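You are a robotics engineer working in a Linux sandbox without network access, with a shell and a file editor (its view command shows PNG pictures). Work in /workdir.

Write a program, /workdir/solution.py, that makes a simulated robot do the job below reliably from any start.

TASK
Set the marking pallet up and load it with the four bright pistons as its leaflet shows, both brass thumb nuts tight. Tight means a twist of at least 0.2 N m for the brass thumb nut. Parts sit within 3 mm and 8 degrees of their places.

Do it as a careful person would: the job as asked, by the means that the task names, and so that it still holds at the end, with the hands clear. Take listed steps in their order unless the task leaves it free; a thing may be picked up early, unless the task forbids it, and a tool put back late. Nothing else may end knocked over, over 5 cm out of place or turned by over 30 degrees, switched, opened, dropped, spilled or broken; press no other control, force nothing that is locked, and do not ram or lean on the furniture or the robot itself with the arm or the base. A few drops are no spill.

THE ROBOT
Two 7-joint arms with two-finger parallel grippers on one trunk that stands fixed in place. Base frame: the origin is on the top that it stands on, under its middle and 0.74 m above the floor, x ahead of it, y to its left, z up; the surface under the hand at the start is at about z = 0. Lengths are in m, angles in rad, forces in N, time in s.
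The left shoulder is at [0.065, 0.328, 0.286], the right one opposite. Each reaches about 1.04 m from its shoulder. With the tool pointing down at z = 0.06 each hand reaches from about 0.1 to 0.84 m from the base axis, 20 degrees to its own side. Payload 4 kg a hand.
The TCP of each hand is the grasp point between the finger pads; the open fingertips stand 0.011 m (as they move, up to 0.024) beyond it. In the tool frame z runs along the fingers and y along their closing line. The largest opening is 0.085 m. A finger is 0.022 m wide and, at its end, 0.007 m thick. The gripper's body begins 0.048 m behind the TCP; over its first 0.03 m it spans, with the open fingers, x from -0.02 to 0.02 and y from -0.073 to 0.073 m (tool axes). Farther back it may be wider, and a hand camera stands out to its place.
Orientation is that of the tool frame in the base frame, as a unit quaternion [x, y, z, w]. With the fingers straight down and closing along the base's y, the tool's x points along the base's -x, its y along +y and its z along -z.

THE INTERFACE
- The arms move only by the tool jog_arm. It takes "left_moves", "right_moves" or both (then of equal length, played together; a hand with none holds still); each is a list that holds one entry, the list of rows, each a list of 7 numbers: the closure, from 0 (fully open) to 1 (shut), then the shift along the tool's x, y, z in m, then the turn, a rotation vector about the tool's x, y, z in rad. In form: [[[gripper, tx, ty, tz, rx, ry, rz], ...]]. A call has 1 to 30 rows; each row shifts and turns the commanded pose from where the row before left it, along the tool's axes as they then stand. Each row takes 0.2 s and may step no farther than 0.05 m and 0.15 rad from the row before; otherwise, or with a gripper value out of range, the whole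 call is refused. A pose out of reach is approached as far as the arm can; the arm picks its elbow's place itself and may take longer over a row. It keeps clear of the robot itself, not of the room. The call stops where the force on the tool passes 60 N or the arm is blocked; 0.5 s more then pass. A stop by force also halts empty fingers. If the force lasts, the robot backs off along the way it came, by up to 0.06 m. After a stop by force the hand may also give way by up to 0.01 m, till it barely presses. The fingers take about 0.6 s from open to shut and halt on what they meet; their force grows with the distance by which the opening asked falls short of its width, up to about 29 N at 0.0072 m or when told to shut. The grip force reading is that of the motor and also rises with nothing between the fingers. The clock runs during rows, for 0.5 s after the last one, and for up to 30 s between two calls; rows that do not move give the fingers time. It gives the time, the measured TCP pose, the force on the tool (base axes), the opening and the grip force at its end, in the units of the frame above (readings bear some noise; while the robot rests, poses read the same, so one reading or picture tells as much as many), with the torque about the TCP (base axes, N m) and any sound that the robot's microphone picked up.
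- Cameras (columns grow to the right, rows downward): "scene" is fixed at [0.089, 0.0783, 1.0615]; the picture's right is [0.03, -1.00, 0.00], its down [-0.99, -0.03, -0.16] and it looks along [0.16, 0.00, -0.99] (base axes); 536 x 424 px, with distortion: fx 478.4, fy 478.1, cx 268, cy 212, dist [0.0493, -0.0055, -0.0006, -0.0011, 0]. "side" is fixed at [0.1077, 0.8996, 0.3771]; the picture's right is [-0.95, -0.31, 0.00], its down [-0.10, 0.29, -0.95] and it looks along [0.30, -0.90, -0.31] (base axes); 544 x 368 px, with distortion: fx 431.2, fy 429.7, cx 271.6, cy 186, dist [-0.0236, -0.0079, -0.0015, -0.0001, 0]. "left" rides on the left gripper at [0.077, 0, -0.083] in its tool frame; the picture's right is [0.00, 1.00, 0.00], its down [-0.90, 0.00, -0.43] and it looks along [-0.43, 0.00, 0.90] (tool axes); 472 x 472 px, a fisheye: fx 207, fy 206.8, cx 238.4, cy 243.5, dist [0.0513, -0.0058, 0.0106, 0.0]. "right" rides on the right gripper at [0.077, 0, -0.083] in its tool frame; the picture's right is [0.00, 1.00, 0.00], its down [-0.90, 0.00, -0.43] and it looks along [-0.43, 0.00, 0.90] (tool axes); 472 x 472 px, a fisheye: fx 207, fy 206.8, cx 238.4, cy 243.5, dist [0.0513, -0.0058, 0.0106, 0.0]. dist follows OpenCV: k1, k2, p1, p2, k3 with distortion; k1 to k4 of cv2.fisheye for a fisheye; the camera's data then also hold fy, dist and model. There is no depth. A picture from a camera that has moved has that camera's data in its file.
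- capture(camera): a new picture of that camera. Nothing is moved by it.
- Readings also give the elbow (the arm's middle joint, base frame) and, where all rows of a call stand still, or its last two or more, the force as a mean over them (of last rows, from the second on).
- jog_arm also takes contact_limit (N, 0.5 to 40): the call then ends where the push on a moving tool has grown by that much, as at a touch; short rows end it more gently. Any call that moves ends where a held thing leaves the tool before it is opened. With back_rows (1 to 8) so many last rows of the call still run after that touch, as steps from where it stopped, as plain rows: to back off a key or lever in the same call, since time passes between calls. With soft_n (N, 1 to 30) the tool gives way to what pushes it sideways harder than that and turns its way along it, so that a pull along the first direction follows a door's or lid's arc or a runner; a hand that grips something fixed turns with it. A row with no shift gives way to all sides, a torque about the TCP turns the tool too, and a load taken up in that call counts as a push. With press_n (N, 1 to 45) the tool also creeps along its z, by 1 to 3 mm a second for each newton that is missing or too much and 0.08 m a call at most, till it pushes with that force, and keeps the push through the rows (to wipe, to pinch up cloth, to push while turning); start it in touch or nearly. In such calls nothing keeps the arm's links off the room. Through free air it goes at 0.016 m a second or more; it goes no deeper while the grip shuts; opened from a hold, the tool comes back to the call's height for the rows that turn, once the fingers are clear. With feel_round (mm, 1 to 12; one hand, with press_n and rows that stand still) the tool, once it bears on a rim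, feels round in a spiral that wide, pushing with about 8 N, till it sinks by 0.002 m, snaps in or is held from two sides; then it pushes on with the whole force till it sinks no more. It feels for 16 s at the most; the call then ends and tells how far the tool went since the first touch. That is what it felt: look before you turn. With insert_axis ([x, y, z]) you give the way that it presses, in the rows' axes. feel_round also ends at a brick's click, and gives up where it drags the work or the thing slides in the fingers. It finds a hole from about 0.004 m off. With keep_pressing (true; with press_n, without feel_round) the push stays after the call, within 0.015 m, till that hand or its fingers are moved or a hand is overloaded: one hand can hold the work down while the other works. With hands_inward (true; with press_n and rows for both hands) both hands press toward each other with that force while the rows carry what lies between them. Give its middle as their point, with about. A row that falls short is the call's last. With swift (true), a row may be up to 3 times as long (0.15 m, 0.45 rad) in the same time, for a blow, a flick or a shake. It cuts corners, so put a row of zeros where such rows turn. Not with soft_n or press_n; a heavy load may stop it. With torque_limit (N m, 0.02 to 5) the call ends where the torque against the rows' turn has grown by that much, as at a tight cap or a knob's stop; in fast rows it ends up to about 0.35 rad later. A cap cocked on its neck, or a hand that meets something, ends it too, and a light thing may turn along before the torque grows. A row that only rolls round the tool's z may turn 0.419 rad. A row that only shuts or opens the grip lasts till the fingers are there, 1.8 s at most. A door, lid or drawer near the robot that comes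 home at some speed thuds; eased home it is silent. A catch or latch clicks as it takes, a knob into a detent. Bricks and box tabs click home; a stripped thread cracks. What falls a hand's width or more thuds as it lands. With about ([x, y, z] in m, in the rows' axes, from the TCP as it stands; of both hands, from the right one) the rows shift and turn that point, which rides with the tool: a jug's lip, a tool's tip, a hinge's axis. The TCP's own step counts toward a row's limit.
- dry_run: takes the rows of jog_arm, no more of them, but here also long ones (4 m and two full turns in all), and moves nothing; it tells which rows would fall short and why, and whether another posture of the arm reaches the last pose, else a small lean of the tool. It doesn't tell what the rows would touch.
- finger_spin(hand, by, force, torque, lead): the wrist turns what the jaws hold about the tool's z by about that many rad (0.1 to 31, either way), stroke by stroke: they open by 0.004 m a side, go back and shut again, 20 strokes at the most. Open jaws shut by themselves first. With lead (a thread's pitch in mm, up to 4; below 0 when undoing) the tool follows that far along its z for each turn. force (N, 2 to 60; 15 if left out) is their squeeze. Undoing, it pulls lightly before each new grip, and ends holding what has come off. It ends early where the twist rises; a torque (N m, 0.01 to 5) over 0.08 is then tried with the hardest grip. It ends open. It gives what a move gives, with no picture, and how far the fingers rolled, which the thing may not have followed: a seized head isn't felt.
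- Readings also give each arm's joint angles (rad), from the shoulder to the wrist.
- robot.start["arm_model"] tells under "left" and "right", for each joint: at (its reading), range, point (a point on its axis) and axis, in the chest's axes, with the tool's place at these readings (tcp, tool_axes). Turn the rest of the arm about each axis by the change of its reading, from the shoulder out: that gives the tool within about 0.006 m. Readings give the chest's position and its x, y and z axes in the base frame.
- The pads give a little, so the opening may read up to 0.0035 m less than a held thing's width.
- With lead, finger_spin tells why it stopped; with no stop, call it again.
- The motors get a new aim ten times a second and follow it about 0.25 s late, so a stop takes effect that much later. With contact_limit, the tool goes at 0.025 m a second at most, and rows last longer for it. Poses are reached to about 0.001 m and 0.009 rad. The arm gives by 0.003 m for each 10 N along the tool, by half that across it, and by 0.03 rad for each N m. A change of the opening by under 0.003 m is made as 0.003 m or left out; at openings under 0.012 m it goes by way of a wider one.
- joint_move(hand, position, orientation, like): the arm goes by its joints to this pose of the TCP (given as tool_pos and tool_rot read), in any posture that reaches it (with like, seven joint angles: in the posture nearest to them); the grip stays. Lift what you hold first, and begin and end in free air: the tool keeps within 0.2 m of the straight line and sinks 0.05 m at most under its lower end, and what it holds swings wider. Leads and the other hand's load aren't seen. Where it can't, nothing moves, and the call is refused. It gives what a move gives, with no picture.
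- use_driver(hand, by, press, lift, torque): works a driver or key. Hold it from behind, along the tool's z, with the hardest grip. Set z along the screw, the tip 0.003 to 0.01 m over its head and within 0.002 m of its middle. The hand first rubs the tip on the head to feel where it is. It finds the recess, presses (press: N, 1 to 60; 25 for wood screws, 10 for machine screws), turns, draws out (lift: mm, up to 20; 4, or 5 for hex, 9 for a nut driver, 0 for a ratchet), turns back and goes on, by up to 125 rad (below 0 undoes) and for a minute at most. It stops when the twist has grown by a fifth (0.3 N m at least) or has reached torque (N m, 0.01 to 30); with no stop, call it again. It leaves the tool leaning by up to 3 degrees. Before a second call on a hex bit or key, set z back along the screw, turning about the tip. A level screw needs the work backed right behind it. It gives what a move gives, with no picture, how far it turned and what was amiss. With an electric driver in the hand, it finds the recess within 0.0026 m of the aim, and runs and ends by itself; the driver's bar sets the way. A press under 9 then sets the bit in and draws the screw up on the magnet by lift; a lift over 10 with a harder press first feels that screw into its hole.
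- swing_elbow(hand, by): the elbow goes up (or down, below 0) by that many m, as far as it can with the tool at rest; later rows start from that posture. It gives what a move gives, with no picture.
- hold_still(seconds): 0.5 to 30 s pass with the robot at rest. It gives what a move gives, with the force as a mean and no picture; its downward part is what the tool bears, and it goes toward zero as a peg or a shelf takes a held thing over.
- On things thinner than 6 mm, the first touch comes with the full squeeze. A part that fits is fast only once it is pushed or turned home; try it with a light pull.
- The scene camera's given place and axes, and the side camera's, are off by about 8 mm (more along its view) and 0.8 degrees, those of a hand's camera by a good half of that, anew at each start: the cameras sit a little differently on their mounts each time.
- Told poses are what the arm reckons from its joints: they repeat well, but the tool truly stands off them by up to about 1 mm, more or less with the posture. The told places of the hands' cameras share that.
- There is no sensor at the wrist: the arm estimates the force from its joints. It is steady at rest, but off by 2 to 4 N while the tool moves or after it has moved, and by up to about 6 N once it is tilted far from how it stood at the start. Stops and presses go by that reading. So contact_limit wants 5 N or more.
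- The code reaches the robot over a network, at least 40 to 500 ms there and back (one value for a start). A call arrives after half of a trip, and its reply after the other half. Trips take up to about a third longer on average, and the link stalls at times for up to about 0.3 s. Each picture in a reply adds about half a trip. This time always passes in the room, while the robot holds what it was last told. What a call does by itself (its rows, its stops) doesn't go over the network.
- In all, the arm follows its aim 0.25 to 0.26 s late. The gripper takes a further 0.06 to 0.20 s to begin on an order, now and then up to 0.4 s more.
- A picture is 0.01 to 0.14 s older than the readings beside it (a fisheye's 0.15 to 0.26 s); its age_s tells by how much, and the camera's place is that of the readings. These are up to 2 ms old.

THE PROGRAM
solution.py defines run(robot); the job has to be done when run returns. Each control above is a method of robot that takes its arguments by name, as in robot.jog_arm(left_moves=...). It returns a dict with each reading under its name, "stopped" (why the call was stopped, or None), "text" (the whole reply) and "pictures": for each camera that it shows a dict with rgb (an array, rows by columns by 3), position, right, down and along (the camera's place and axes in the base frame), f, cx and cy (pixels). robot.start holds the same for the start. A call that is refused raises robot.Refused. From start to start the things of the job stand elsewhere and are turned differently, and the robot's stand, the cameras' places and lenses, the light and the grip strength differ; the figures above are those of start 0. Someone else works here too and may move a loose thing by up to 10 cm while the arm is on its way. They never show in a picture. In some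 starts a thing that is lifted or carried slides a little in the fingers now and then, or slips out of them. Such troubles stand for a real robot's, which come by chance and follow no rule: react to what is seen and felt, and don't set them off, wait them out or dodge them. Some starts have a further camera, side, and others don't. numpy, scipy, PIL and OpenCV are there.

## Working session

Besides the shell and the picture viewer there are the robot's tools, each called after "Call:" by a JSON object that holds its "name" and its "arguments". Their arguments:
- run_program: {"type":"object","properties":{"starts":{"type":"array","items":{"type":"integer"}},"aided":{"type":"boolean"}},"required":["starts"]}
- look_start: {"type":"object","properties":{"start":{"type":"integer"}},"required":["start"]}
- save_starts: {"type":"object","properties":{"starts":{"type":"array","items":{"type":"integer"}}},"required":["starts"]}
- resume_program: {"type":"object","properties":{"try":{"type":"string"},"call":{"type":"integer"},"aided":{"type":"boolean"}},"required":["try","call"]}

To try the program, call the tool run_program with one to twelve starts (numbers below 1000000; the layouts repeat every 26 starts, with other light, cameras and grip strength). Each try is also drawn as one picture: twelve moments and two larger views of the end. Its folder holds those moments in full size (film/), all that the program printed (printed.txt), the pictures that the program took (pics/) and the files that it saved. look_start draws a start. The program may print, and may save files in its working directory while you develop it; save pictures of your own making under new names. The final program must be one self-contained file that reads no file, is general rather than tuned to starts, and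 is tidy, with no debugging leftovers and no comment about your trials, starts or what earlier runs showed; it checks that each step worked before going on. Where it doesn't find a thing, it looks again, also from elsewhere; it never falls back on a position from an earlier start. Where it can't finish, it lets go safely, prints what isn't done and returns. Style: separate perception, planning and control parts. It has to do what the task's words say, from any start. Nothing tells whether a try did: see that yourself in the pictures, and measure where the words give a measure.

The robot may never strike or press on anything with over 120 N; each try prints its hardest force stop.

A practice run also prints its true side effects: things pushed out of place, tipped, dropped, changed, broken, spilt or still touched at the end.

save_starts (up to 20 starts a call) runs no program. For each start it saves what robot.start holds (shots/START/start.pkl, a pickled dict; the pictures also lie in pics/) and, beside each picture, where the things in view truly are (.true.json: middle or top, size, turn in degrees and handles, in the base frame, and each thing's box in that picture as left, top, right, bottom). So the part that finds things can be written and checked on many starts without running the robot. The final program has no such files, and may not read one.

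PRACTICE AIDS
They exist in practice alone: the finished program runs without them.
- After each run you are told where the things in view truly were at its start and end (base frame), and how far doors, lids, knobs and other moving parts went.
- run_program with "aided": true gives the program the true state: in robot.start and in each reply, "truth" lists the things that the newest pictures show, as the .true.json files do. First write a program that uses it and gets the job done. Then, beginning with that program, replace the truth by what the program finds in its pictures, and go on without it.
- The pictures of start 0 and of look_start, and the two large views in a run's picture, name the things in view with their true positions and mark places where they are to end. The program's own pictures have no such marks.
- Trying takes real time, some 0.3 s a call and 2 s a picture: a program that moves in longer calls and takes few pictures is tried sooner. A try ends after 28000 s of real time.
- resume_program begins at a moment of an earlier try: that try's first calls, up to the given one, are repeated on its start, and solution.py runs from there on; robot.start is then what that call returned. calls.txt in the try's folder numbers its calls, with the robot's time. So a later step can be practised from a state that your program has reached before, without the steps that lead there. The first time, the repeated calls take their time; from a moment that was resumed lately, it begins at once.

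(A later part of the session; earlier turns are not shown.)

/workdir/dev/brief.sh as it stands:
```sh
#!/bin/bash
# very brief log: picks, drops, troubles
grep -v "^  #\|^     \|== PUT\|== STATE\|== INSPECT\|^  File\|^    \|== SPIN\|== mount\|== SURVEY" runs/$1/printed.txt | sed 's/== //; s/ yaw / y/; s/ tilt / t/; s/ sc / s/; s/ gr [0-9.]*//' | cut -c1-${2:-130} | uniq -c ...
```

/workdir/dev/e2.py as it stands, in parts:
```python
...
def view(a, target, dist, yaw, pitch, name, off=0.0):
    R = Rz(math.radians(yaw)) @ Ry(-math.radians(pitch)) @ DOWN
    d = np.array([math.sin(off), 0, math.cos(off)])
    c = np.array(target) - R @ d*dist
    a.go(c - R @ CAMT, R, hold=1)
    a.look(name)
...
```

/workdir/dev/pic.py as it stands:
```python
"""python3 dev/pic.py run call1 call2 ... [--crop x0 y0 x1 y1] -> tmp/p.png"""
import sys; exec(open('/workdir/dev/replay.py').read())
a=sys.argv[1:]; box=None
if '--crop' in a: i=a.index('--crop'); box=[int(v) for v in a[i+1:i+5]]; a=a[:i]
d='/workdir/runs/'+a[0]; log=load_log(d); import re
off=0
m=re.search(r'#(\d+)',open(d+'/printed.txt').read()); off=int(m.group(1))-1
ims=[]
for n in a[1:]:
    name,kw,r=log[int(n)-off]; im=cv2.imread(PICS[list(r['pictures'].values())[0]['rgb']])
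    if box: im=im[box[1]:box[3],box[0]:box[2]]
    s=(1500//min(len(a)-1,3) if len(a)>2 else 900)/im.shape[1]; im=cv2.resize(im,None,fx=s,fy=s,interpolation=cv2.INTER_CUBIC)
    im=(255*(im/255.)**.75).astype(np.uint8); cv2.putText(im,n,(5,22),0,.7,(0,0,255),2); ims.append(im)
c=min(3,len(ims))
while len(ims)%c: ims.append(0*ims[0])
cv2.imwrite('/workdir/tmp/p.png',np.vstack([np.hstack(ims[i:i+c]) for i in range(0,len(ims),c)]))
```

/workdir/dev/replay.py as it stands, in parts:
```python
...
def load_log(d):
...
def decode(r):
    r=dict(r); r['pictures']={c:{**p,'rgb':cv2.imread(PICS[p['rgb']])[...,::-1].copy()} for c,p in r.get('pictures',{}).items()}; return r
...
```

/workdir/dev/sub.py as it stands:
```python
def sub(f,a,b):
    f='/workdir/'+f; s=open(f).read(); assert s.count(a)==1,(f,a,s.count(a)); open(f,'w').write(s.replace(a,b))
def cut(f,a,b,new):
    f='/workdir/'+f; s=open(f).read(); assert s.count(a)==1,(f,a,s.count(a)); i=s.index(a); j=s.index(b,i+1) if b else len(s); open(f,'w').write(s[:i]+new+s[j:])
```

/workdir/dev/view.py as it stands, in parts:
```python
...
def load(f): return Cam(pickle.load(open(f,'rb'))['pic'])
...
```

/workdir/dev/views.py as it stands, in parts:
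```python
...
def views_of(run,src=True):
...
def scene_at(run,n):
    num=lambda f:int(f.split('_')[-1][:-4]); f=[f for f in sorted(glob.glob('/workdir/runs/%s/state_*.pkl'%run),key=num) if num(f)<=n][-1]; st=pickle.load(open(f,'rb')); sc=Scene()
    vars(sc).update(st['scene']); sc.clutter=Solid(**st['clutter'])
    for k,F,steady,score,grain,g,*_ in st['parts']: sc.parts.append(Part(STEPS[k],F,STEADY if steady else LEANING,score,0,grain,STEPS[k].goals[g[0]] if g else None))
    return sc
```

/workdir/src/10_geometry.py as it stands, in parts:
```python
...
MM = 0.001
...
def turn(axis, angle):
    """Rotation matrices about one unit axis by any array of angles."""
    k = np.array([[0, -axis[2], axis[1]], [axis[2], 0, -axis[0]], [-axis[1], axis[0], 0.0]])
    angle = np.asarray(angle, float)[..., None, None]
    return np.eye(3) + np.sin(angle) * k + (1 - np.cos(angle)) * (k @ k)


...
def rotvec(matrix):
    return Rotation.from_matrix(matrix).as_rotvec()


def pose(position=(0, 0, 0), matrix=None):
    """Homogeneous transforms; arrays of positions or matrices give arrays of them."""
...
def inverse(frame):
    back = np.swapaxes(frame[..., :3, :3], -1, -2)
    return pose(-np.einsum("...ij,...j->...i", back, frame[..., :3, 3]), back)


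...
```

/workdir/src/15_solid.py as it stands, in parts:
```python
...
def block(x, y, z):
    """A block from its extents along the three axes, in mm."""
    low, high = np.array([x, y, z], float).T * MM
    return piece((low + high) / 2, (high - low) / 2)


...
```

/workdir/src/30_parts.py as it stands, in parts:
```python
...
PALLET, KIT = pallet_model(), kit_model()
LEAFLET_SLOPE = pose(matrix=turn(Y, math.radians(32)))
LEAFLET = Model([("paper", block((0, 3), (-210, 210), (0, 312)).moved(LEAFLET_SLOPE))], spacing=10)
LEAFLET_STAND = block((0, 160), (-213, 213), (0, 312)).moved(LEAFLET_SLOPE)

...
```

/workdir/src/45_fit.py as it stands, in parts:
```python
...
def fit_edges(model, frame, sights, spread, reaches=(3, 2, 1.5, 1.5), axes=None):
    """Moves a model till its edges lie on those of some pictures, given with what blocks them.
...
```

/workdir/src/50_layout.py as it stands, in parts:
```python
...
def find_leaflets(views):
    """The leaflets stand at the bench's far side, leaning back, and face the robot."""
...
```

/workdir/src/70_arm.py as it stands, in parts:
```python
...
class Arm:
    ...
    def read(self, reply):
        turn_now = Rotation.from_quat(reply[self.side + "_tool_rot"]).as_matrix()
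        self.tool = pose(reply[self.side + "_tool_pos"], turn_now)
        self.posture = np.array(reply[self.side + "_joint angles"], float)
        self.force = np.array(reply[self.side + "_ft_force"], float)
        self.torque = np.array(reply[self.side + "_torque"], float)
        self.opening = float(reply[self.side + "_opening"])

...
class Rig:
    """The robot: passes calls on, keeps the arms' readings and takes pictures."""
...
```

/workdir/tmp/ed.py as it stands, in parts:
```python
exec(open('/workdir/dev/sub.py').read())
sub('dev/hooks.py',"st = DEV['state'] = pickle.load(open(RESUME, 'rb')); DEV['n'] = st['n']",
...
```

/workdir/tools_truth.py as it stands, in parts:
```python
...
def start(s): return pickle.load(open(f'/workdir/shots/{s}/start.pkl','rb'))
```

```bash
cd /workdir && cat src/80_handler.py
```

```text
# ======================================================================================
# Control: taking and putting parts
# ======================================================================================


class Handler:
    """Takes parts and puts them down, and checks each move by sight and by feel."""

    def __init__(self, scout):
        self.scout, self.rig, self.scene = scout, scout.rig, scout.scene
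        self.shunned = []

    # ---- where a part can go ----

    def place_targets(self, part):
        """The open places for a part on which no other part lies."""
        kind, strays = part.kind, joined(other.solid for other in self.scene.strays() if other is not part)
        targets = [place_target(kind, self.scene.pallet, goal) for goal in self.scene.open_goals(kind)]
        return [t for t in targets if strays.distance(apply(t.frames[0], kind.model.hull)).min() > 0]

    def bench_targets(self, part, stance):
        spots = spare_spots(self.scene, part, [arm.chain for arm in self.rig.arms], self.rig.stand)
        return bench_targets(part.kind, spots, stance)

    def stopovers(self, part, stance, onward):
        """Ways of putting a part on the bench in a stance, by the cost of going on to one of some targets."""
        targets = self.bench_targets(part, stance)
        if np.isclose(stance[2, 2], math.cos(math.radians(TIPPING))):
            return [Target(target.frames, cost=3 * REGRASP) for target in targets]
        for arm in self.rig.arms if targets else ():
            planner, extra = self.scout.planner(arm, part), REGRASP + ARM_CHANGE * (arm is not self.scout.arm)
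            grasps = planner.grasps_for(Part(part.kind, targets[0].frames[0], STEADY), onward)
            for target in targets:
                station = planner.picking(Part(part.kind, target.frames[0], STEADY), onward, grasps,
                                          limit=min(target.cost, min(t.cost for t in targets) + AWKWARD) - extra)
                target.cost = station.cost + extra if station else target.cost
        return sorted(targets, key=lambda target: target.cost)

    def best_way(self, part, targets, best=None):
        """The cost, arm and grasp that bring a part to one of some targets, unless a better way is known."""
        for arm in sorted(self.rig.arms, key=lambda arm: arm is not self.scout.arm) if targets else ():
            extra = ARM_CHANGE * (arm is not self.scout.arm)
            station = self.scout.planner(arm, part).picking(
                part, targets, reachable_grasps(part), self.shunned, best[0] - extra if best else np.inf)
            best = (station.cost + extra, arm, station, targets) if station else best
        return best

    def choose(self, part):
        """How to take a part: to its place if that can well be done, else to where it can be gripped anew.

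        A fallen part may have to be put down several times: in the open, and then more nearly upright.
        A fallen piston is always stood up first, so that its bore can be found.
        """
        targets = self.place_targets(part)
        way = None if part.fallen and part.kind in PISTONS else self.best_way(part, targets)
        for i, stance in enumerate(stances(part) if targets else ()):
            if not way or way[0] > (UNTRIED if i else AWKWARD):
                stopovers = self.stopovers(part, stance, targets)
                way, targets = self.best_way(part, stopovers, way), targets + stopovers[:16]
        if not way:
            self.scene.parts.remove(part)
            self.scene.expect_change(self.scene.pallet[:3, 3], part.kind)
            self.scout.look_at(part.middle, 0.17)
            raise Trouble(f"found no way to bring the {part.kind.name} to its place")
        return way[1:]

    # ---- taking ----

    def track(self, arm, part, planned, station, at_hand=False):
        """Looks at a part again, and gives the station's pose moved along with it.

        Between the fingers it can be hard to make out; unless it shows elsewhere, they are left to feel for it.
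        """
        kind = planned.kind
        self.scene.update(self.rig.look(arm), part, FAIR if at_hand else np.inf)
        if at_hand and part not in self.scene.parts and self.scene.missing(kind):
            self.scene.parts.append(part)
        if part.goal is not None:
            raise Trouble(f"the {kind.name} is in its place already")
        distance, angle = kind.mismatch(part.frame, planned.frame, kind.is_round and part.fallen)
        if part not in self.scene.parts or part.kind is not kind or distance > 0.007 or angle > 0.3:
            self.scene.expect_change(planned.middle, kind)
            raise Trouble(f"the {kind.name} is not where it was seen")
        return kind.twin(part.frame, planned.frame, kind.is_round) @ inverse(planned.frame) @ station.tool

    def grip(self, arm, part, planned, station, tool):
        """Brings the fingers round a part and shuts them."""
        kind, grip = part.kind, station.grip
        stopped = arm.jog(tool, step=0.005, pause=1, contact_limit=9)
        if stopped and gap(arm.tool, tool)[0] > 0.003:
            raise Trouble(f"the fingers met something on their way to the {kind.name}")
        tool = self.track(arm, part, planned, station, at_hand=True)
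        if gap(tool, arm.aim)[0] > MM or gap(tool, arm.aim)[1] > 0.03:
            arm.jog(tool, step=0.003, contact_limit=9)
        hold = squared(grip, inverse(arm.tool) @ part.frame)
        arm.set_opening(0)
        if abs(arm.opening - grip.width) > 0.004:
            self.scene.expect_change(part.middle, kind)
            part.since = self.scene.epoch
            arm.set_opening(max(arm.opening, grip.width) + PLAY)
            raise Trouble(f"the fingers did not shut on the {kind.name}")
        self.scene.parts.remove(part)
        arm.kind, arm.grip, arm.hold = kind, grip, hold

    def take(self, part):
        """Takes a part and lifts it; gives the targets at which it can be put."""
        planned = copy.copy(part)
        arm, station, targets = self.choose(part)
        self.scout.employ(arm)
        self.shunned.append(station.tool)
        self.scout.go(arm, station.entry)
        arm.set_opening(self.scout.planner(arm, part).widest_opening(station.grip.width, station.tool))
        tool = self.track(arm, part, planned, station)
        if not part.trusted:
            raise Trouble(f"what was taken for a {part.kind.name} does not look like one from near")
        hover = tool @ pose(-HOVER * Z)
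        arm.jog(hover)
        try:
            self.grip(arm, part, planned, station, tool)
        except Trouble:
            arm.jog(hover)
            raise
        self.shunned.clear()
        lift = max(least_lift(arm.kind), carry_lift(arm.kind, part.frame))
        if arm.chain.refine(arm.posture, shifted(arm.aim, (lift + 0.02) * Z), 8)[1] > MM:
            lift = least_lift(arm.kind)
        arm.rise(lift, step=0.015)
        self.scout.check_load(arm)
        return targets

    # ---- putting ----

    def measure_hold(self, arm):
        """Looks at the held part and the pallet in one picture."""
        self.scout.check_load(arm)
        view = self.rig.look(arm)
        fit = self.scene.find_held(view, arm.kind, arm.grip, arm.tool, arm.hold)
        if fit.support > 0.4:
            arm.hold = fit.frame
        view.blockers += arm.load().moved(arm.tool).grown(MM)
        self.scene.follow_pallet(view)
        return view

    def seat_pose(self, arm, station):
        """The tool's pose that has the held part at its target."""
        frame = station.tool @ station.hold
        if station.target.goal is not None:
            frame = arm.kind.twin(self.scene.pallet @ station.target.goal, frame)
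        return frame @ inverse(arm.hold)

    def lower(self, arm, seat, slack):
        """Lets the held part down, feeling for the way in where it catches; tells whether it got near enough.

        The mask plate can catch on the studs' shoulders just over its place, so less slack lets it off at first.
        """
        for attempt in range(3):
            if attempt:
                arm.feel_for_hole(10, 0.003)
            arm.rise(seat[2, 3] - 0.002 - arm.aim[2, 3], step=0.003, contact_limit=8)
            self.scout.check_load(arm)
            if arm.tool[2, 3] - seat[2, 3] < (0.0015 if arm.kind is MASK and attempt < 2 else slack):
                return True
        return False

    def swing_tab(self, arm, seat, offset):
        """Dips the held pin into a tab that lies off the pallet's hole, and draws it over that hole."""
        arm.jog(shifted(seat, offset + (PIN.entry + 0.002) * Z))
        if not self.lower(arm, seat, PIN.entry - TAB_HEIGHT * MM / 2):
            return False
        if arm.tool[2, 3] - seat[2, 3] > 0.005:
            arm.jog(shifted(arm.aim, MM * Z - offset), step=0.003)
        return True

    def insert(self, arm, station):
        """Lines the held part up over its target by sight and lets it down; tells whether it got there."""
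        kind, goal = arm.kind, station.target.goal
        entry = 0.0 if goal is None else kind.entry
        seat = self.seat_pose(arm, station)
        arm.jog(shifted(seat, (arm.aim[2, 3] - seat[2, 3]) * Z))
        arm.jog(shifted(seat, (entry + 0.007) * Z), step=0.005, pause=1, contact_limit=12)
        view = self.measure_hold(arm)
        seat = self.seat_pose(arm, station)
        if gap(arm.tool, shifted(seat, (entry + 0.007) * Z))[0] > 0.012:
            return False
        if goal is None:
            arm.rise(seat[2, 3] - 0.006 - arm.aim[2, 3], step=0.003, contact_limit=8)
            return arm.tool[2, 3] - seat[2, 3] < 0.008
        if kind is PIN:
            self.scene.follow_tab(view, goal)
        if kind is PIN and norm(offset := self.scene.tab_offset(goal)) > 0.8 * MM:
            if not self.swing_tab(arm, seat, offset):
                return False
        else:
            arm.jog(shifted(seat, (entry + 0.002) * Z))
        return self.lower(arm, shifted(seat, kind.proud * Z), 0.0025 if kind in PISTONS else 0.005)

    def bring(self, arm, targets):
        """Carries the held part to one of some targets; gives the station if it's ready to be let go there."""
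        shunned = []
        for _ in range(4):
            station = targets and self.scout.planner(arm).placing(arm.kind, arm.grip, arm.hold, targets, shunned)
            if not station:
                break
            if not self.scout.reach(arm, station.entry):
                shunned.append(station.tool)
                continue
            arm.play([np.zeros(6)])
            self.measure_hold(arm)
            seat = self.seat_pose(arm, station)
            targets = [t if t.goal is None else place_target(arm.kind, self.scene.pallet, t.goal) for t in targets]
            if gap(seat, station.tool)[0] > 0.02 or gap(seat, station.tool)[1] > 0.2:
                continue
            height = arm.aim[2, 3]
            if self.insert(arm, station):
                return station
            arm.rise(max(0.0, height - arm.aim[2, 3]), step=0.012)
            targets = [t for t in targets if t.goal is not None or not t.shares_spot(station.target)]
        return None

    def draw_back(self, arm, width):
        """Opens the fingers, lifts them clear and gives a picture of what they held."""
        arm.set_opening(max(arm.opening, width + PLAY))
        arm.rise(0.05, step=0.012, pause=1)
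        return self.rig.look(arm)

    def let_go(self, arm, station):
        """Releases the held part, and looks whether it stays where it was put."""
        scene, kind, goal, frame = self.scene, arm.kind, station.target.goal, arm.tool @ arm.hold
        if goal is not None:
            frame = shifted(kind.twin(scene.pallet @ goal, frame, kind.symmetry == 1), kind.proud * Z)
        arm.kind = None
        view = self.draw_back(arm, arm.grip.width)
        part = scene.find_seated(view, kind, frame)
        scene.parts.append(part)
        if kind is PIN and goal is not None:
            scene.follow_tab(view, goal)
        scene.notice_seated(part)
        if part.goal is not None or part.score > SURE and scene.stud_under(part) is not None:
            scene.follow_pallet(view)
        else:
            scene.expect_change(frame[:3, 3], kind)
            scene.update(view, part)
        arm.rise(max(0.0, arm.chain.tool(station.entry)[2, 3] - arm.aim[2, 3]))

    def put(self, targets):
        """Puts the held part at one of some targets, or failing that on the bench."""
        arm = self.scout.arm
        station = self.bring(arm, targets)
        if station is None:
            self.put_aside(arm)
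        else:
            self.let_go(arm, station)

    def put_aside(self, arm):
        """Puts the held part on a free spot of the bench, or failing that right where it is."""
        part = Part(arm.kind, arm.tool @ arm.hold, LEANING)
        tries = (self.bring(arm, self.bench_targets(part, stance)) for stance in stances(part))
        station = next(filter(None, tries), None)
        if station is None:
            arm.rise(-apply(arm.tool, arm.balls()[:, :3])[:, 2].min(), step=0.004, contact_limit=8)
            station = Station(arm.tool, arm.posture, 0.0, Target(None), arm.grip, arm.hold)
        self.let_go(arm, station)

    # ---- the thumb nuts ----

    def felt_twist(self, arm):
        """Turns a nut a little with the hardest grip; its twist is what the wrist loses on letting go."""
        arm.set_opening(0)
        arm.jog(arm.aim @ flat_pose(0, 0, 0, 0.1))
        gripped = arm.torque[2]
        arm.set_opening(NUT.width + PLAY)
        return gripped - arm.torque[2]

    def screw_down(self, arm, tool):
        """Spins a nut down its stud and tightens it; tells whether it is felt to be tight.

        A leaning hand wanders off the nut as it spins, so it is set back on it more often.
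        """
        stint = 15.0 if np.pi - tilt_of(tool) < 0.02 else 5.0
        for spun in np.arange(0, 80, stint):
            height = max(NUT.proud - spun / (2 * np.pi) * THREAD_PITCH * MM, MM)
            aim = shifted(tool @ flat_pose(0, 0, 0, yaw_of(inverse(tool) @ arm.aim)), height * Z)
            arm.set_opening(NUT.width + 2 * PLAY)
            if arm.jog(aim, step=0.005, contact_limit=9) and gap(arm.tool, aim)[0] > 0.004:
                return False
            if arm.spin(stint, 1.6 * TIGHT, THREAD_PITCH):
                arm.make_room_to_roll(0.9)
                twists = []
                while len(twists) < 8 and max(twists, default=0) < 1.25 * TIGHT:
                    twists.append(self.felt_twist(arm))
                if max(twists) > TIGHT:
                    return True
        return False

    def tighten(self, nut):
        """Tightens a nut that sits on its stud; it counts once it is felt to be tight and seen to be down."""
        scene, seat = self.scene, self.scene.pallet @ self.scene.stud_under(nut)
        ways = [(arm, self.scout.planner(arm, nut).spinning(seat)) for arm in self.rig.arms]
        arm, station = min(((arm, station) for arm, station in ways if station), default=(None, None),
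                           key=lambda way: way[1].cost + ARM_CHANGE * (way[0] is not self.scout.arm))
        if station is None:
            raise Trouble("found no way to turn the thumb nut")
        self.scout.employ(arm)
        self.scout.go(arm, station.entry)
        tight = self.screw_down(arm, station.tool)
        view = self.draw_back(arm, NUT.width + PLAY)
        seen = scene.find_seated(view, NUT, seat, nut)
        if tight:
            scene.claim_goal(seen)
        if seen.goal is None:
            scene.expect_change(seat[:3, 3], NUT)
            scene.update(view, nut)
            raise Trouble("a thumb nut is not tight yet")
        vars(nut).update(vars(seen))
```

```bash
cd /workdir && cat > tmp/e.py <<'EOF'
exec(open('dev/sub.py').read())
sub('src/30_parts.py','''LEAFLET_SLOPE = pose(matrix=turn(Y, math.radians(32)))''','''LEAFLET_SLOPE = pose(4.5 * MM * Z, turn(Y, math.radians(30)))''')
sub('src/30_parts.py','''block((0, 160), (-213, 213), (0, 312))''','''block((-2, 160), (-215, 215), (-3, 315))''')
EOF
python3 tmp/e.py; cat > tmp/a.py <<'EOF'
exec(open('/workdir/dev/views.py').read())
import contextlib,io
np.set_printoptions(precision=1,suppress=True,linewidth=180)
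for run_ in sys.argv[1:]:
  with contextlib.redirect_stdout(io.StringIO()):
    V=views_of(run_); sc=scene_at(run_,170)
    st=pickle.load(open('shots/0/start.pkl','rb'))
    log=load_log('runs/'+run_); s0=decode(log[0][2])
    class R: start=s0
    rig=Rig(R); first=[rig.view(p) for p in s0['pictures'].values()]
  vs=[v for n,v in V.items() if n<178]
  ls=find_leaflets(first+vs[:5])
  for f in ls:
    if abs(f[1,3]-sc.pallet[1,3])>.3: print('   other',f[:3,3]*1e3); continue
    fit=fit_edges(LEAFLET,f,[(v,v.blockers) for v in vs[:8]+vs[8::3]],(8,8,0,0,0,2),(8,6,4,3,2))
    d=inverse(f)@fit.frame
    print(run_,f[:3,3]*1e3,'shift',d[:3,3]*1e3,'rot',np.degrees(rotvec(d[:3,:3])).round(1),round(fit.support,3),int(sum(fit.counts)),flush=True)
EOF
export OMP_NUM_THREADS=1 OPENBLAS_NUM_THREADS=1; python3 tmp/a.py 031_start73 031_start72 031_start68 031_start69 031_start74 029_start52 029_start53 > tmp/o1 2>&1 & python3 tmp/a.py 030_start62 030_start63 030_start64 030_start66 030_start67 029_start55 029_start59 029_start60 > tmp/o2 2>&1; wait; cat tmp/o1 tmp/o2
```

```text
031_start73 [497.026 518.574   0.   ] shift [0.579 0.401 0.   ] rot [-0.  -0.  -0.1] 0.781 1040
   other [ 489.844 -149.37    -0.   ]
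031_start72 [545.982  46.909   0.   ] shift [-0.359 -0.147  0.   ] rot [ 0. -0.  0.] 0.825 854
   other [ 537.736 -611.337   -0.   ]
031_start68 [544.351 165.381   0.   ] shift [ 0.418 -0.451  0.   ] rot [ 0.  -0.   0.1] 0.795 621
   other [ 538.419 -513.111    0.   ]
031_start69 [547.834  19.522   0.   ] shift [ 0.049 -0.271 -0.   ] rot [ 0.  -0.   0.1] 0.864 765
   other [ 537.009 -609.354    0.   ]
031_start74 [540.443  58.965   0.   ] shift [0.062 0.552 0.   ] rot [-0. -0.  0.] 0.793 733
   other [ 539.573 -612.022    0.   ]
029_start52 [538.689  60.2     0.   ] shift [ 0.16   0.003 -0.   ] rot [ 0. -0. -0.] 0.815 774
   other [ 538.099 -609.791   -0.   ]
029_start53 [542.383 262.793   0.   ] shift [ 0.564  0.406 -0.   ] rot [-0.  -0.  -0.1] 0.849 795
   other [ 536.634 -406.197   -0.   ]
030_start62 [550.531 363.773   0.   ] shift [0.422 0.416 0.   ] rot [-0.  -0.  -0.2] 0.843 903
   other [ 540.009 -308.51    -0.   ]
030_start63 [546.018 229.184   0.   ] shift [ 1.092 -0.593  0.   ] rot [-0. -0. -0.] 0.755 551
   other [ 536.528 -412.007   -0.   ]
030_start64 [488.13  310.217   0.   ] shift [ 0.474 -0.454  0.   ] rot [-0.  -0.   0.1] 0.842 727
   other [ 486.606 -359.842   -0.   ]
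030_start66 [538.327 559.585  -0.   ] shift [0.264 0.593 0.   ] rot [-0.   0.  -0.2] 0.846 858
   other [ 540.965 -112.373    0.   ]
030_start67 [538.506 360.326   0.   ] shift [ 0.215 -0.397  0.   ] rot [ 0. -0.  0.] 0.742 848
   other [ 539.212 -309.604   -0.   ]
029_start55 [478.398 633.642   0.   ] shift [-0.005  0.28   0.   ] rot [ 0.  -0.  -0.1] 0.801 799
   other [491.707 -62.215   0.   ]
029_start59 [492.447  42.978   0.   ] shift [ 0.452 -0.137  0.   ] rot [ 0. -0. -0.] 0.747 798
   other [ 488.968 -614.057    0.   ]
029_start60 [538.034 358.161   0.   ] shift [0.669 0.162 0.   ] rot [-0.   0.  -0.1] 0.784 929
   other [ 537.051 -311.805   -0.   ]
```

```bash
cd /workdir && export OMP_NUM_THREADS=1 OPENBLAS_NUM_THREADS=1; (python3 dev/plan.py $(seq 0 12) > tmp/o1 2>&1 &); (python3 dev/plan.py $(seq 13 25) > tmp/o2 2>&1 &); dev/brief.sh 031_start74 150; cat dev/kin.py | head -40
```

```text
PICK blue spigot (326.4 261.8 20.0) y-0.3 t0.0 s0.83 S left cost 0.7 pitch 0 grip 0 goal 1.8s
PICK blue spigot (202.8 366.1 12.2) y-21.5 t28.3 s0.82 L left cost 6.0 pitch 50 grip 0 goal 2.9s
PICK red spigot (148.7 -38.6 10.4) y-103.4 t12.4 s0.98 L left cost 1.8 pitch 0 grip 0 goal 2.4s
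PICK red spigot (122.5 68.3 11.0) y30.4 t12.3 s0.90 L left cost 0.7 pitch 0 grip 0 goal 0.3s
PICK index pin (330.3 423.9 16.0) y1.0 t0.0 s1.10 S left cost 0.9 pitch 0 grip 0 goal 2.5s
PICK index pin (570.0 409.6 16.0) y-0.2 t0.0 s1.03 S left cost 0.7 pitch 0 grip 0 goal 1.2s
PICK index pin (576.0 369.5 16.0) y0.3 t0.0 s0.98 S left cost 0.8 pitch 0 grip 0 goal 0.9s
PICK index pin (84.0 182.6 16.0) y0.3 t0.0 s0.94 S left cost 2.1 pitch 22 grip 0 goal 3.6s
PICK index pin (242.2 -4.2 15.8) y-179.6 t180.0 s0.83 S left cost 42.1 pitch 180 grip 0 STAGE180 39.0s
PICK index pin (559.6 339.7 16.1) y107.9 t178.9 s0.89 L left cost 41.7 pitch 180 grip 0 STAGE179 36.4s
PICK index pin (559.6 339.5 16.3) y-71.3 t178.0 s0.84 L left cost 41.8 pitch 180 grip 0 STAGE178 35.2s
PICK index pin (561.5 342.2 15.9) y7.4 t178.7 s0.88 L left cost 41.8 pitch 180 grip 0 STAGE179 35.8s
PICK index pin (560.0 340.7 16.1) y76.5 t177.5 s0.82 L left cost 41.7 pitch 180 grip 0 STAGE178 33.9s
PICK index pin (561.5 340.4 16.1) y-85.3 t177.2 s0.82 L left cost 41.7 pitch 180 grip 0 STAGE177 33.5s
PICK index pin (560.7 339.1 16.1) y16.9 t178.2 s0.77 L left cost 41.8 pitch 180 grip 0 STAGE178 34.8s
PICK index pin (560.0 339.4 16.0) y-55.9 t178.8 s0.79 L left cost 41.8 pitch 180 grip 0 STAGE179 36.1s
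PICK index pin (560.1 339.3 16.0) y-171.0 t177.6 s0.79 L left cost 41.7 pitch 180 grip 0 STAGE178 35.4s
PICK index pin (559.2 339.9 16.0) y66.7 t178.9 s0.78 L left cost 41.7 pitch 180 grip 0 STAGE179 37.3s
PICK index pin (560.4 339.6 16.1) y86.7 t178.1 s0.82 L left cost 41.7 pitch 180 grip 0 STAGE178 37.4s
PICK index pin (561.0 340.1 16.0) y109.2 t179.2 s0.83 L left cost 41.7 pitch 180 grip 0 STAGE179 37.7s
PICK index pin (560.3 340.5 16.0) y22.3 t178.2 s0.79 L left cost 41.8 pitch 180 grip 0 STAGE178 34.6s
PICK index pin (559.9 339.8 16.1) y1.4 t177.6 s0.82 L left cost 41.7 pitch 180 grip 0 STAGE178 34.7s
PICK index pin (561.4 340.0 16.0) y40.1 t178.4 s0.75 L left cost 41.6 pitch 180 grip 0 STAGE178 34.3s
PICK index pin (560.1 340.1 16.0) y59.9 t178.5 s0.80 L left cost 41.7 pitch 180 grip 0 STAGE178 37.3s
Not done: 1 x index pin, 2 x wide piston, 2 x narrow piston, 1 x key, 2 x spacer sleeve, 1 x mask plate, 2 x thumb nut
real 1244 s cpu 663 s calls 534
exec(open('/workdir/dev/lib.py').read())
LAY=pickle.load(open('/workdir/tmp/layouts.pkl','rb'))
def true_scene(s):
    sc=Scene(); vars(sc).update(LAY[s]); T=truth(s)
    P=[t for t in T if t['name']=='marking pallet'][0]; sc.pallet=flat_pose(*P['centre'][:2],PALLET_TOP,np.radians(P['yaw']))
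    sl=sorted([t['centre'] for t in T if t['name']=='spacer sleeve'],key=lambda c:-c[1])[0]
    sc.kit=flat_pose(sl[0]-.076,sl[1]-.072,KIT_TOP,np.pi/2)
    dx=sl[0]+.11-sc.leaflets[0][0,3]
    for t in T:
        if t['name'] in NAMES:
            k=NAMES[t['name']]; R=turn(Z,np.radians(t['yaw']))@turn(X,np.radians(t['tilt'])); h=k.model.hull
            F=pose(np.array(t['centre'])-R@((h.min(0)+h.max(0))/2),R)
            if t['tilt']>5: F[2,3]-=min(0,apply(F,h)[:,2].min())
            sc.parts.append(Part(k,F,STEADY,1))
    for k,(x,y),yaw in ((NUT,(-73,127),0),(NUT,(-15,127),0),(KEY,(58,101),np.pi/2)):
        sc.parts.append(Part(k,flat_pose(sc.kit[0,3]+y*MM,sc.kit[1,3]-x*MM,KIT_TOP,yaw),STEADY,1))
    return sc
STAND=stand_solid(CH.values())
def body_of(side,q): return arm_solid(CH[side],q)+(hand_solid(FULL_OPENING)+fittings()).moved(CH[side].tool(q))
```

View /workdir/runs/031_start74/film.png

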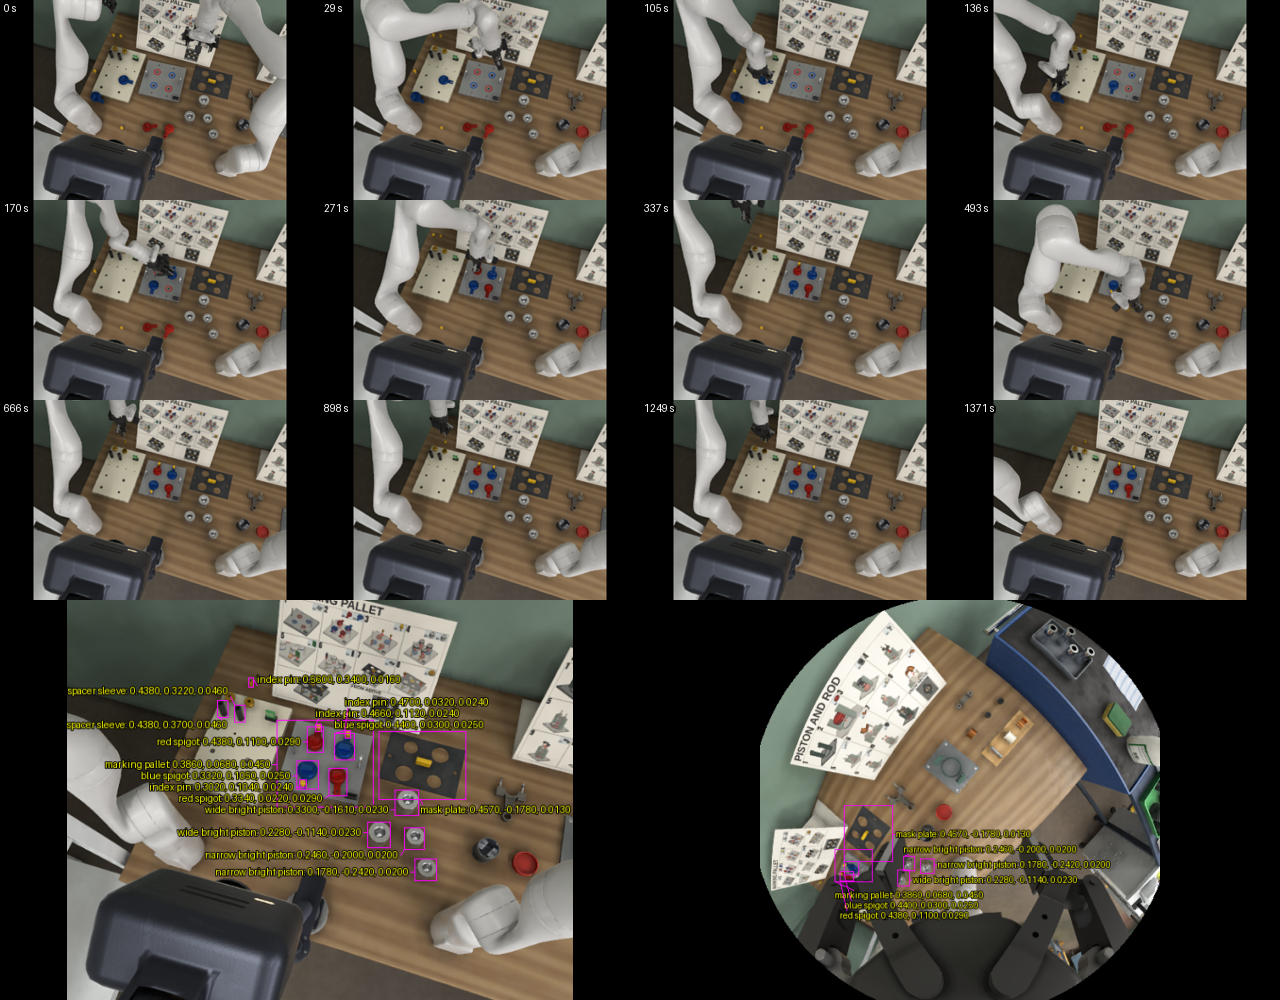

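```bash
cd /workdir && awk '/PICK index pin \(84.0/,/PICK index pin \(559.6 339.7/' runs/031_start74/printed.txt | grep -v "pallet sup" | cut -c1-190 | head -130
```

```text
== PICK index pin (84.0 182.6 16.0) yaw 0.3 tilt 0.0 sc 0.94 gr 1.18 S left cost 2.1 pitch 22 grip 0 goal 3.6s
  #193 l joint  [ 92.8 147.  107.5] e F[ 0.4 -1.3  0.3] op 22.9 t 399 
  #194 l jog_a  [ 93.2 147.1 107.4] e[-0.3 -0.  -0. ] F[ 0.7 -1.5  0.2] op 40.0 t 400 
  #195 capture
     focus index pin (82.8 182.8 16.0) yaw 0.5 tilt 0.0 sc 1.07 gr 0.93 S d [-1.1  0.2  0. ] r [ 0.  -0.   0.3]
  #196 l jog_a  [ 92.3 147.7 107.3] e[-0.   0.4 -0.1] F[ 1.1 -1.2 -0.2] op 40.0 t 402 
  #197 l jog_a {'contact_limit': 9} [ 85.5 173.   42.1] e[-0.   0.3 -0.4] F[-0.3 -0.3  1.2] op 40.0 t 406 
  #198 capture
     focus index pin (82.8 182.7 16.0) yaw 1.6 tilt 0.0 sc 1.02 gr 0.63 S d [-0.1 -0.1  0. ] r [ 0. -0.  1.]
  #199 l jog_a  [ 85.5 173.   42.1] e[-0.   0.3 -0.4] F[-0.1 -0.4  1.2] op 14.1 t 407 
  #200 l jog_a  [ 85.1 172.8 162.1] e[-0.4  0.1 -0.4] F[ 0.6 -0.6 -0.2] op 14.1 t 410 
== PUT (306.6 22.6 24.0) yaw -70.5 tilt 0.0 cost 1.0
  #201 l joint  [297.9  16.9 161.7] e F[-1.1 -0.5 -0.2] op 14.1 t 414 
  #202 l jog_a  [298.2  17.1 161.8] e[ 0.1 -0.1 -0.3] F[-0.8 -0.4  0.1] op 14.1 t 414 
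  #203 capture
     held sup 0.72 n 50 shift [ 0.1 -0.2  0.7] rot [-0.1 -0.6  0. ]
  #204 l jog_a  [298.3  17.5 162.9] e[0.4 0.4 0.8] F[-1.  -1.4  0.1] op 14.1 t 415 
  #205 l jog_a {'contact_limit': 12} [297.6  17.6  72.8] e[-0.3  0.5 -1.1] F[-0.6 -0.4  1.7] op 14.1 t 420 
  #206 capture
     held sup 0.76 n 68 shift [-0.6 -0.5  0.1] rot [ 0.2 -0.3 -0.1]
     tab hole off by [ 0.4 -1.2  0. ]
  #207 l jog_a  [296.9  15.9  68.1] e[-0.5  0.  -0.8] F[ 0.2 -0.9  1. ] op 14.1 t 421 
  #208 l jog_a {'contact_limit': 8} [297.4  15.9  66.1] e[-0.   0.  17.2] F[-0.5 -1.5  0.5] op 14.1 t 422 stopped in row 4: TOUCH
  #209 l jog_a {'press_n': 10, 'feel_round': 3.0} [291.7  16.1  58. ] e[-5.7  0.2 -8.1] F[-2.1 -0.2  0.8] op 14.1 t 434 went: [-0.0057, 0.0005, -0.008] | stopped in row 2: it sank and bears 
  #210 l jog_a {'contact_limit': 8} [291.7  16.   57.9] e[ 0.  -0.1  9. ] F[-2.3 -1.2  0.3] op 14.1 t 435 stopped in row 3: TOUCH
  #211 l jog_a  [291.4  17.4  58.8] e[ 0.1  0.1 -0.1] F[-1.3 -1.  -0.1] op 14.1 t 436 
  #212 l jog_a {'contact_limit': 8} [291.6  16.9  57.6] e[ 0.3 -0.4  8.7] F[-1.4 -1.   0.2] op 14.1 t 437 stopped in row 4: TOUCH
  #213 l jog_a {'press_n': 10, 'feel_round': 3.0} [281.4  17.2  45.3] e[ -9.9  -0.1 -12.3] F[-1.6 -0.5  1.1] op 14.1 t 446 went: [-0.01, 0.0003, -0.0125] | stopped in row 2: it sank and bear
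  #214 l jog_a {'contact_limit': 8} [281.8  17.   48.6] e[ 0.4 -0.2 -0.3] F[-0.5 -1.  -0.1] op 14.1 t 447 
  #215 l jog_a  [281.8  17.   48.5] e[ 0.4 -0.2 -0.4] F[-0.6 -0.9  0. ] op 22.9 t 448 
  #216 l jog_a  [281.5  16.8  99. ] e[ 0.1 -0.4  0.1] F[ 0.1 -1.1 -0.9] op 22.9 t 449 
  #217 capture
     seated index pin (305.7 23.0 23.9) yaw -70.3 tilt 0.0 sc 0.06 gr 0.86 S vs release d [-0.9 -0.3 -0.1] r [0. 0. 0.] vs goal d [-0.8 -0.5 -0.1] r [-0.  0.  0.]
     tab hole off by [ 2.1 -9.6 -0. ]
     + index pin (242.2 -4.2 15.8) yaw -179.6 tilt 180.0 sc 0.83 gr 0.75 S
     - index pin (305.7 23.0 23.9) yaw -70.3 tilt 0.0 sc 0.06 gr 0.86 S
     focus index pin (305.7 23.0 23.9) yaw -70.3 tilt 0.0 sc 0.06 gr 0.86 S d [0. 0. 0.] r [0. 0. 0.]
  #218 l jog_a  [280.5  16.6 162.2] e[-0.9 -0.6  0.1] F[-1.6 -0.8 -0.5] op 22.9 t 451 
== STATE 218 index pin
== INSPECT
  #219 l joint  [463.3 -30.8 154.7] e F[-0.7  0.2 -0.1] op 22.9 t 456 
  #220 l jog_a  [463.3 -30.8 154.4] e[0.2 0.5 0.1] F[-0.6  0.4 -0.1] op 85.1 t 458 
  #221 capture
  #222 l joint  [462.8 164.3 154.4] e F[ 0.  -1.1  0.8] op 85.1 t 460 
  #223 l jog_a  [462.9 164.  154.1] e[-0.2  0.  -0.2] F[ 0.2 -1.   0.8] op 85.1 t 460 
  #224 capture
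== PICK index pin (242.2 -4.2 15.8) yaw -179.6 tilt 180.0 sc 0.83 gr 0.75 S left cost 42.1 pitch 180 grip 0 STAGE180 39.0s
  #225 l joint  [242.4  -4.6 100.8] e F[-0.7 -0.5  0.9] op 85.1 t 493 
  #226 l jog_a  [242.5  -4.6 100.6] e[ 0.3 -0.4  0.1] F[-0.6 -0.4  0.9] op 39.6 t 494 
  #227 capture
     focus index pin (242.7 -3.8 15.8) yaw -179.9 tilt 180.0 sc 1.00 gr 0.93 S d [ 0.4 -0.4  0. ] r [ 0.   0.  -0.2]
  #228 l jog_a  [242.3  -3.6 100.7] e[-0.4  0.2  0.2] F[-0.1 -0.6  1.4] op 39.6 t 496 
  #229 l jog_a {'contact_limit': 9} [242.3  -4.2  29.8] e[-0.4 -0.4 -0.7] F[-0.4  0.3  1.1] op 39.6 t 500 
  #230 capture
     focus index pin (242.8 -3.8 15.8) yaw 177.1 tilt 180.0 sc 1.00 gr 0.63 S d [ 0.1 -0.   0. ] r [-0.  0.  2.]
  #231 l jog_a  [242.4  -4.4  30. ] e[-0.3 -0.6 -0.5] F[-0.2  0.2  1.6] op 13.6 t 501 
  #232 l jog_a  [242.8  -3.7 149.7] e[ 0.1  0.1 -0.8] F[0.2 0.1 0.2] op 13.6 t 503 
== PUT (560.0 340.0 15.8) yaw -126.9 tilt 180.0 cost 40.7
  #233 l joint  [559.6 340.  149.2] e F[-1.1 -1.2  0.7] op 13.6 t 507 
  #234 l jog_a  [559.7 339.7 149.6] e[-0.1 -0.2 -0.2] F[-1.2 -1.2  0.9] op 13.6 t 508 
  #235 capture
     held sup 0.78 n 63 shift [ 0.1 -0.8  0.5] rot [ 0.2 -0.   0. ]
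  #236 l jog_a  [559.1 340.4 149.4] e[-0.5 -0.2 -0.4] F[-0.2 -0.4  0.4] op 13.6 t 509 
  #237 l jog_a {'contact_limit': 12} [558.9 340.7  36.8] e[-0.7  0.1 -0.5] F[0.8 0.1 1.1] op 13.6 t 514 
  #238 capture
     held sup 0.78 n 60 shift [0.  0.2 0.1] rot [ 0.1 -0.   0. ]
  #239 l jog_a {'contact_limit': 8} [559.7 340.6  30.1] e[0.1 0.  5.6] F[-0.6  0.1  2. ] op 13.6 t 516 stopped in row 5: TOUCH
  #240 l jog_a  [559.7 340.6  30. ] e[ 0.1  0.  -0.1] F[-0.4  0.3  1.6] op 22.9 t 517 
  #241 l jog_a  [559.  340.6  80. ] e[-0.6  0.  -0.1] F[-0.3  1.   0. ] op 22.9 t 519 
  #242 capture
     seated index pin (559.9 339.8 15.7) yaw 59.2 tilt 179.7 sc 0.89 gr 0.81 L vs release d [-0.3  0.1 -0.3] r [-0.  0. -0.] vs goal 
     focus index pin (559.6 339.7 16.1) yaw 107.9 tilt 178.9 sc 0.89 gr 0.84 L d [-0.3 -0.2 -0.5] r [-0.7  0.5  0.2]
  #243 l jog_a  [559.4 340.6 149.4] e[-0.2  0.  -0.4] F[0.2 0.2 0.7] op 22.9 t 521 
== STATE 243 index pin
== PICK index pin (559.6 339.7 16.1) yaw 107.9 tilt 178.9 sc 0.89 gr 0.84 L left cost 41.7 pitch 180 grip 0 STAGE179 36.4s
```

```bash
cd /workdir && python3 dev/pic.py 031_start74 198 203 206 217 --crop 160 200 320 360 >/dev/null; cp tmp/p.png tmp/p1.png; python3 dev/pic.py 031_start74 217 221 224 >/dev/null; cat tmp/o1 tmp/o2
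```

```text
(no output)
```

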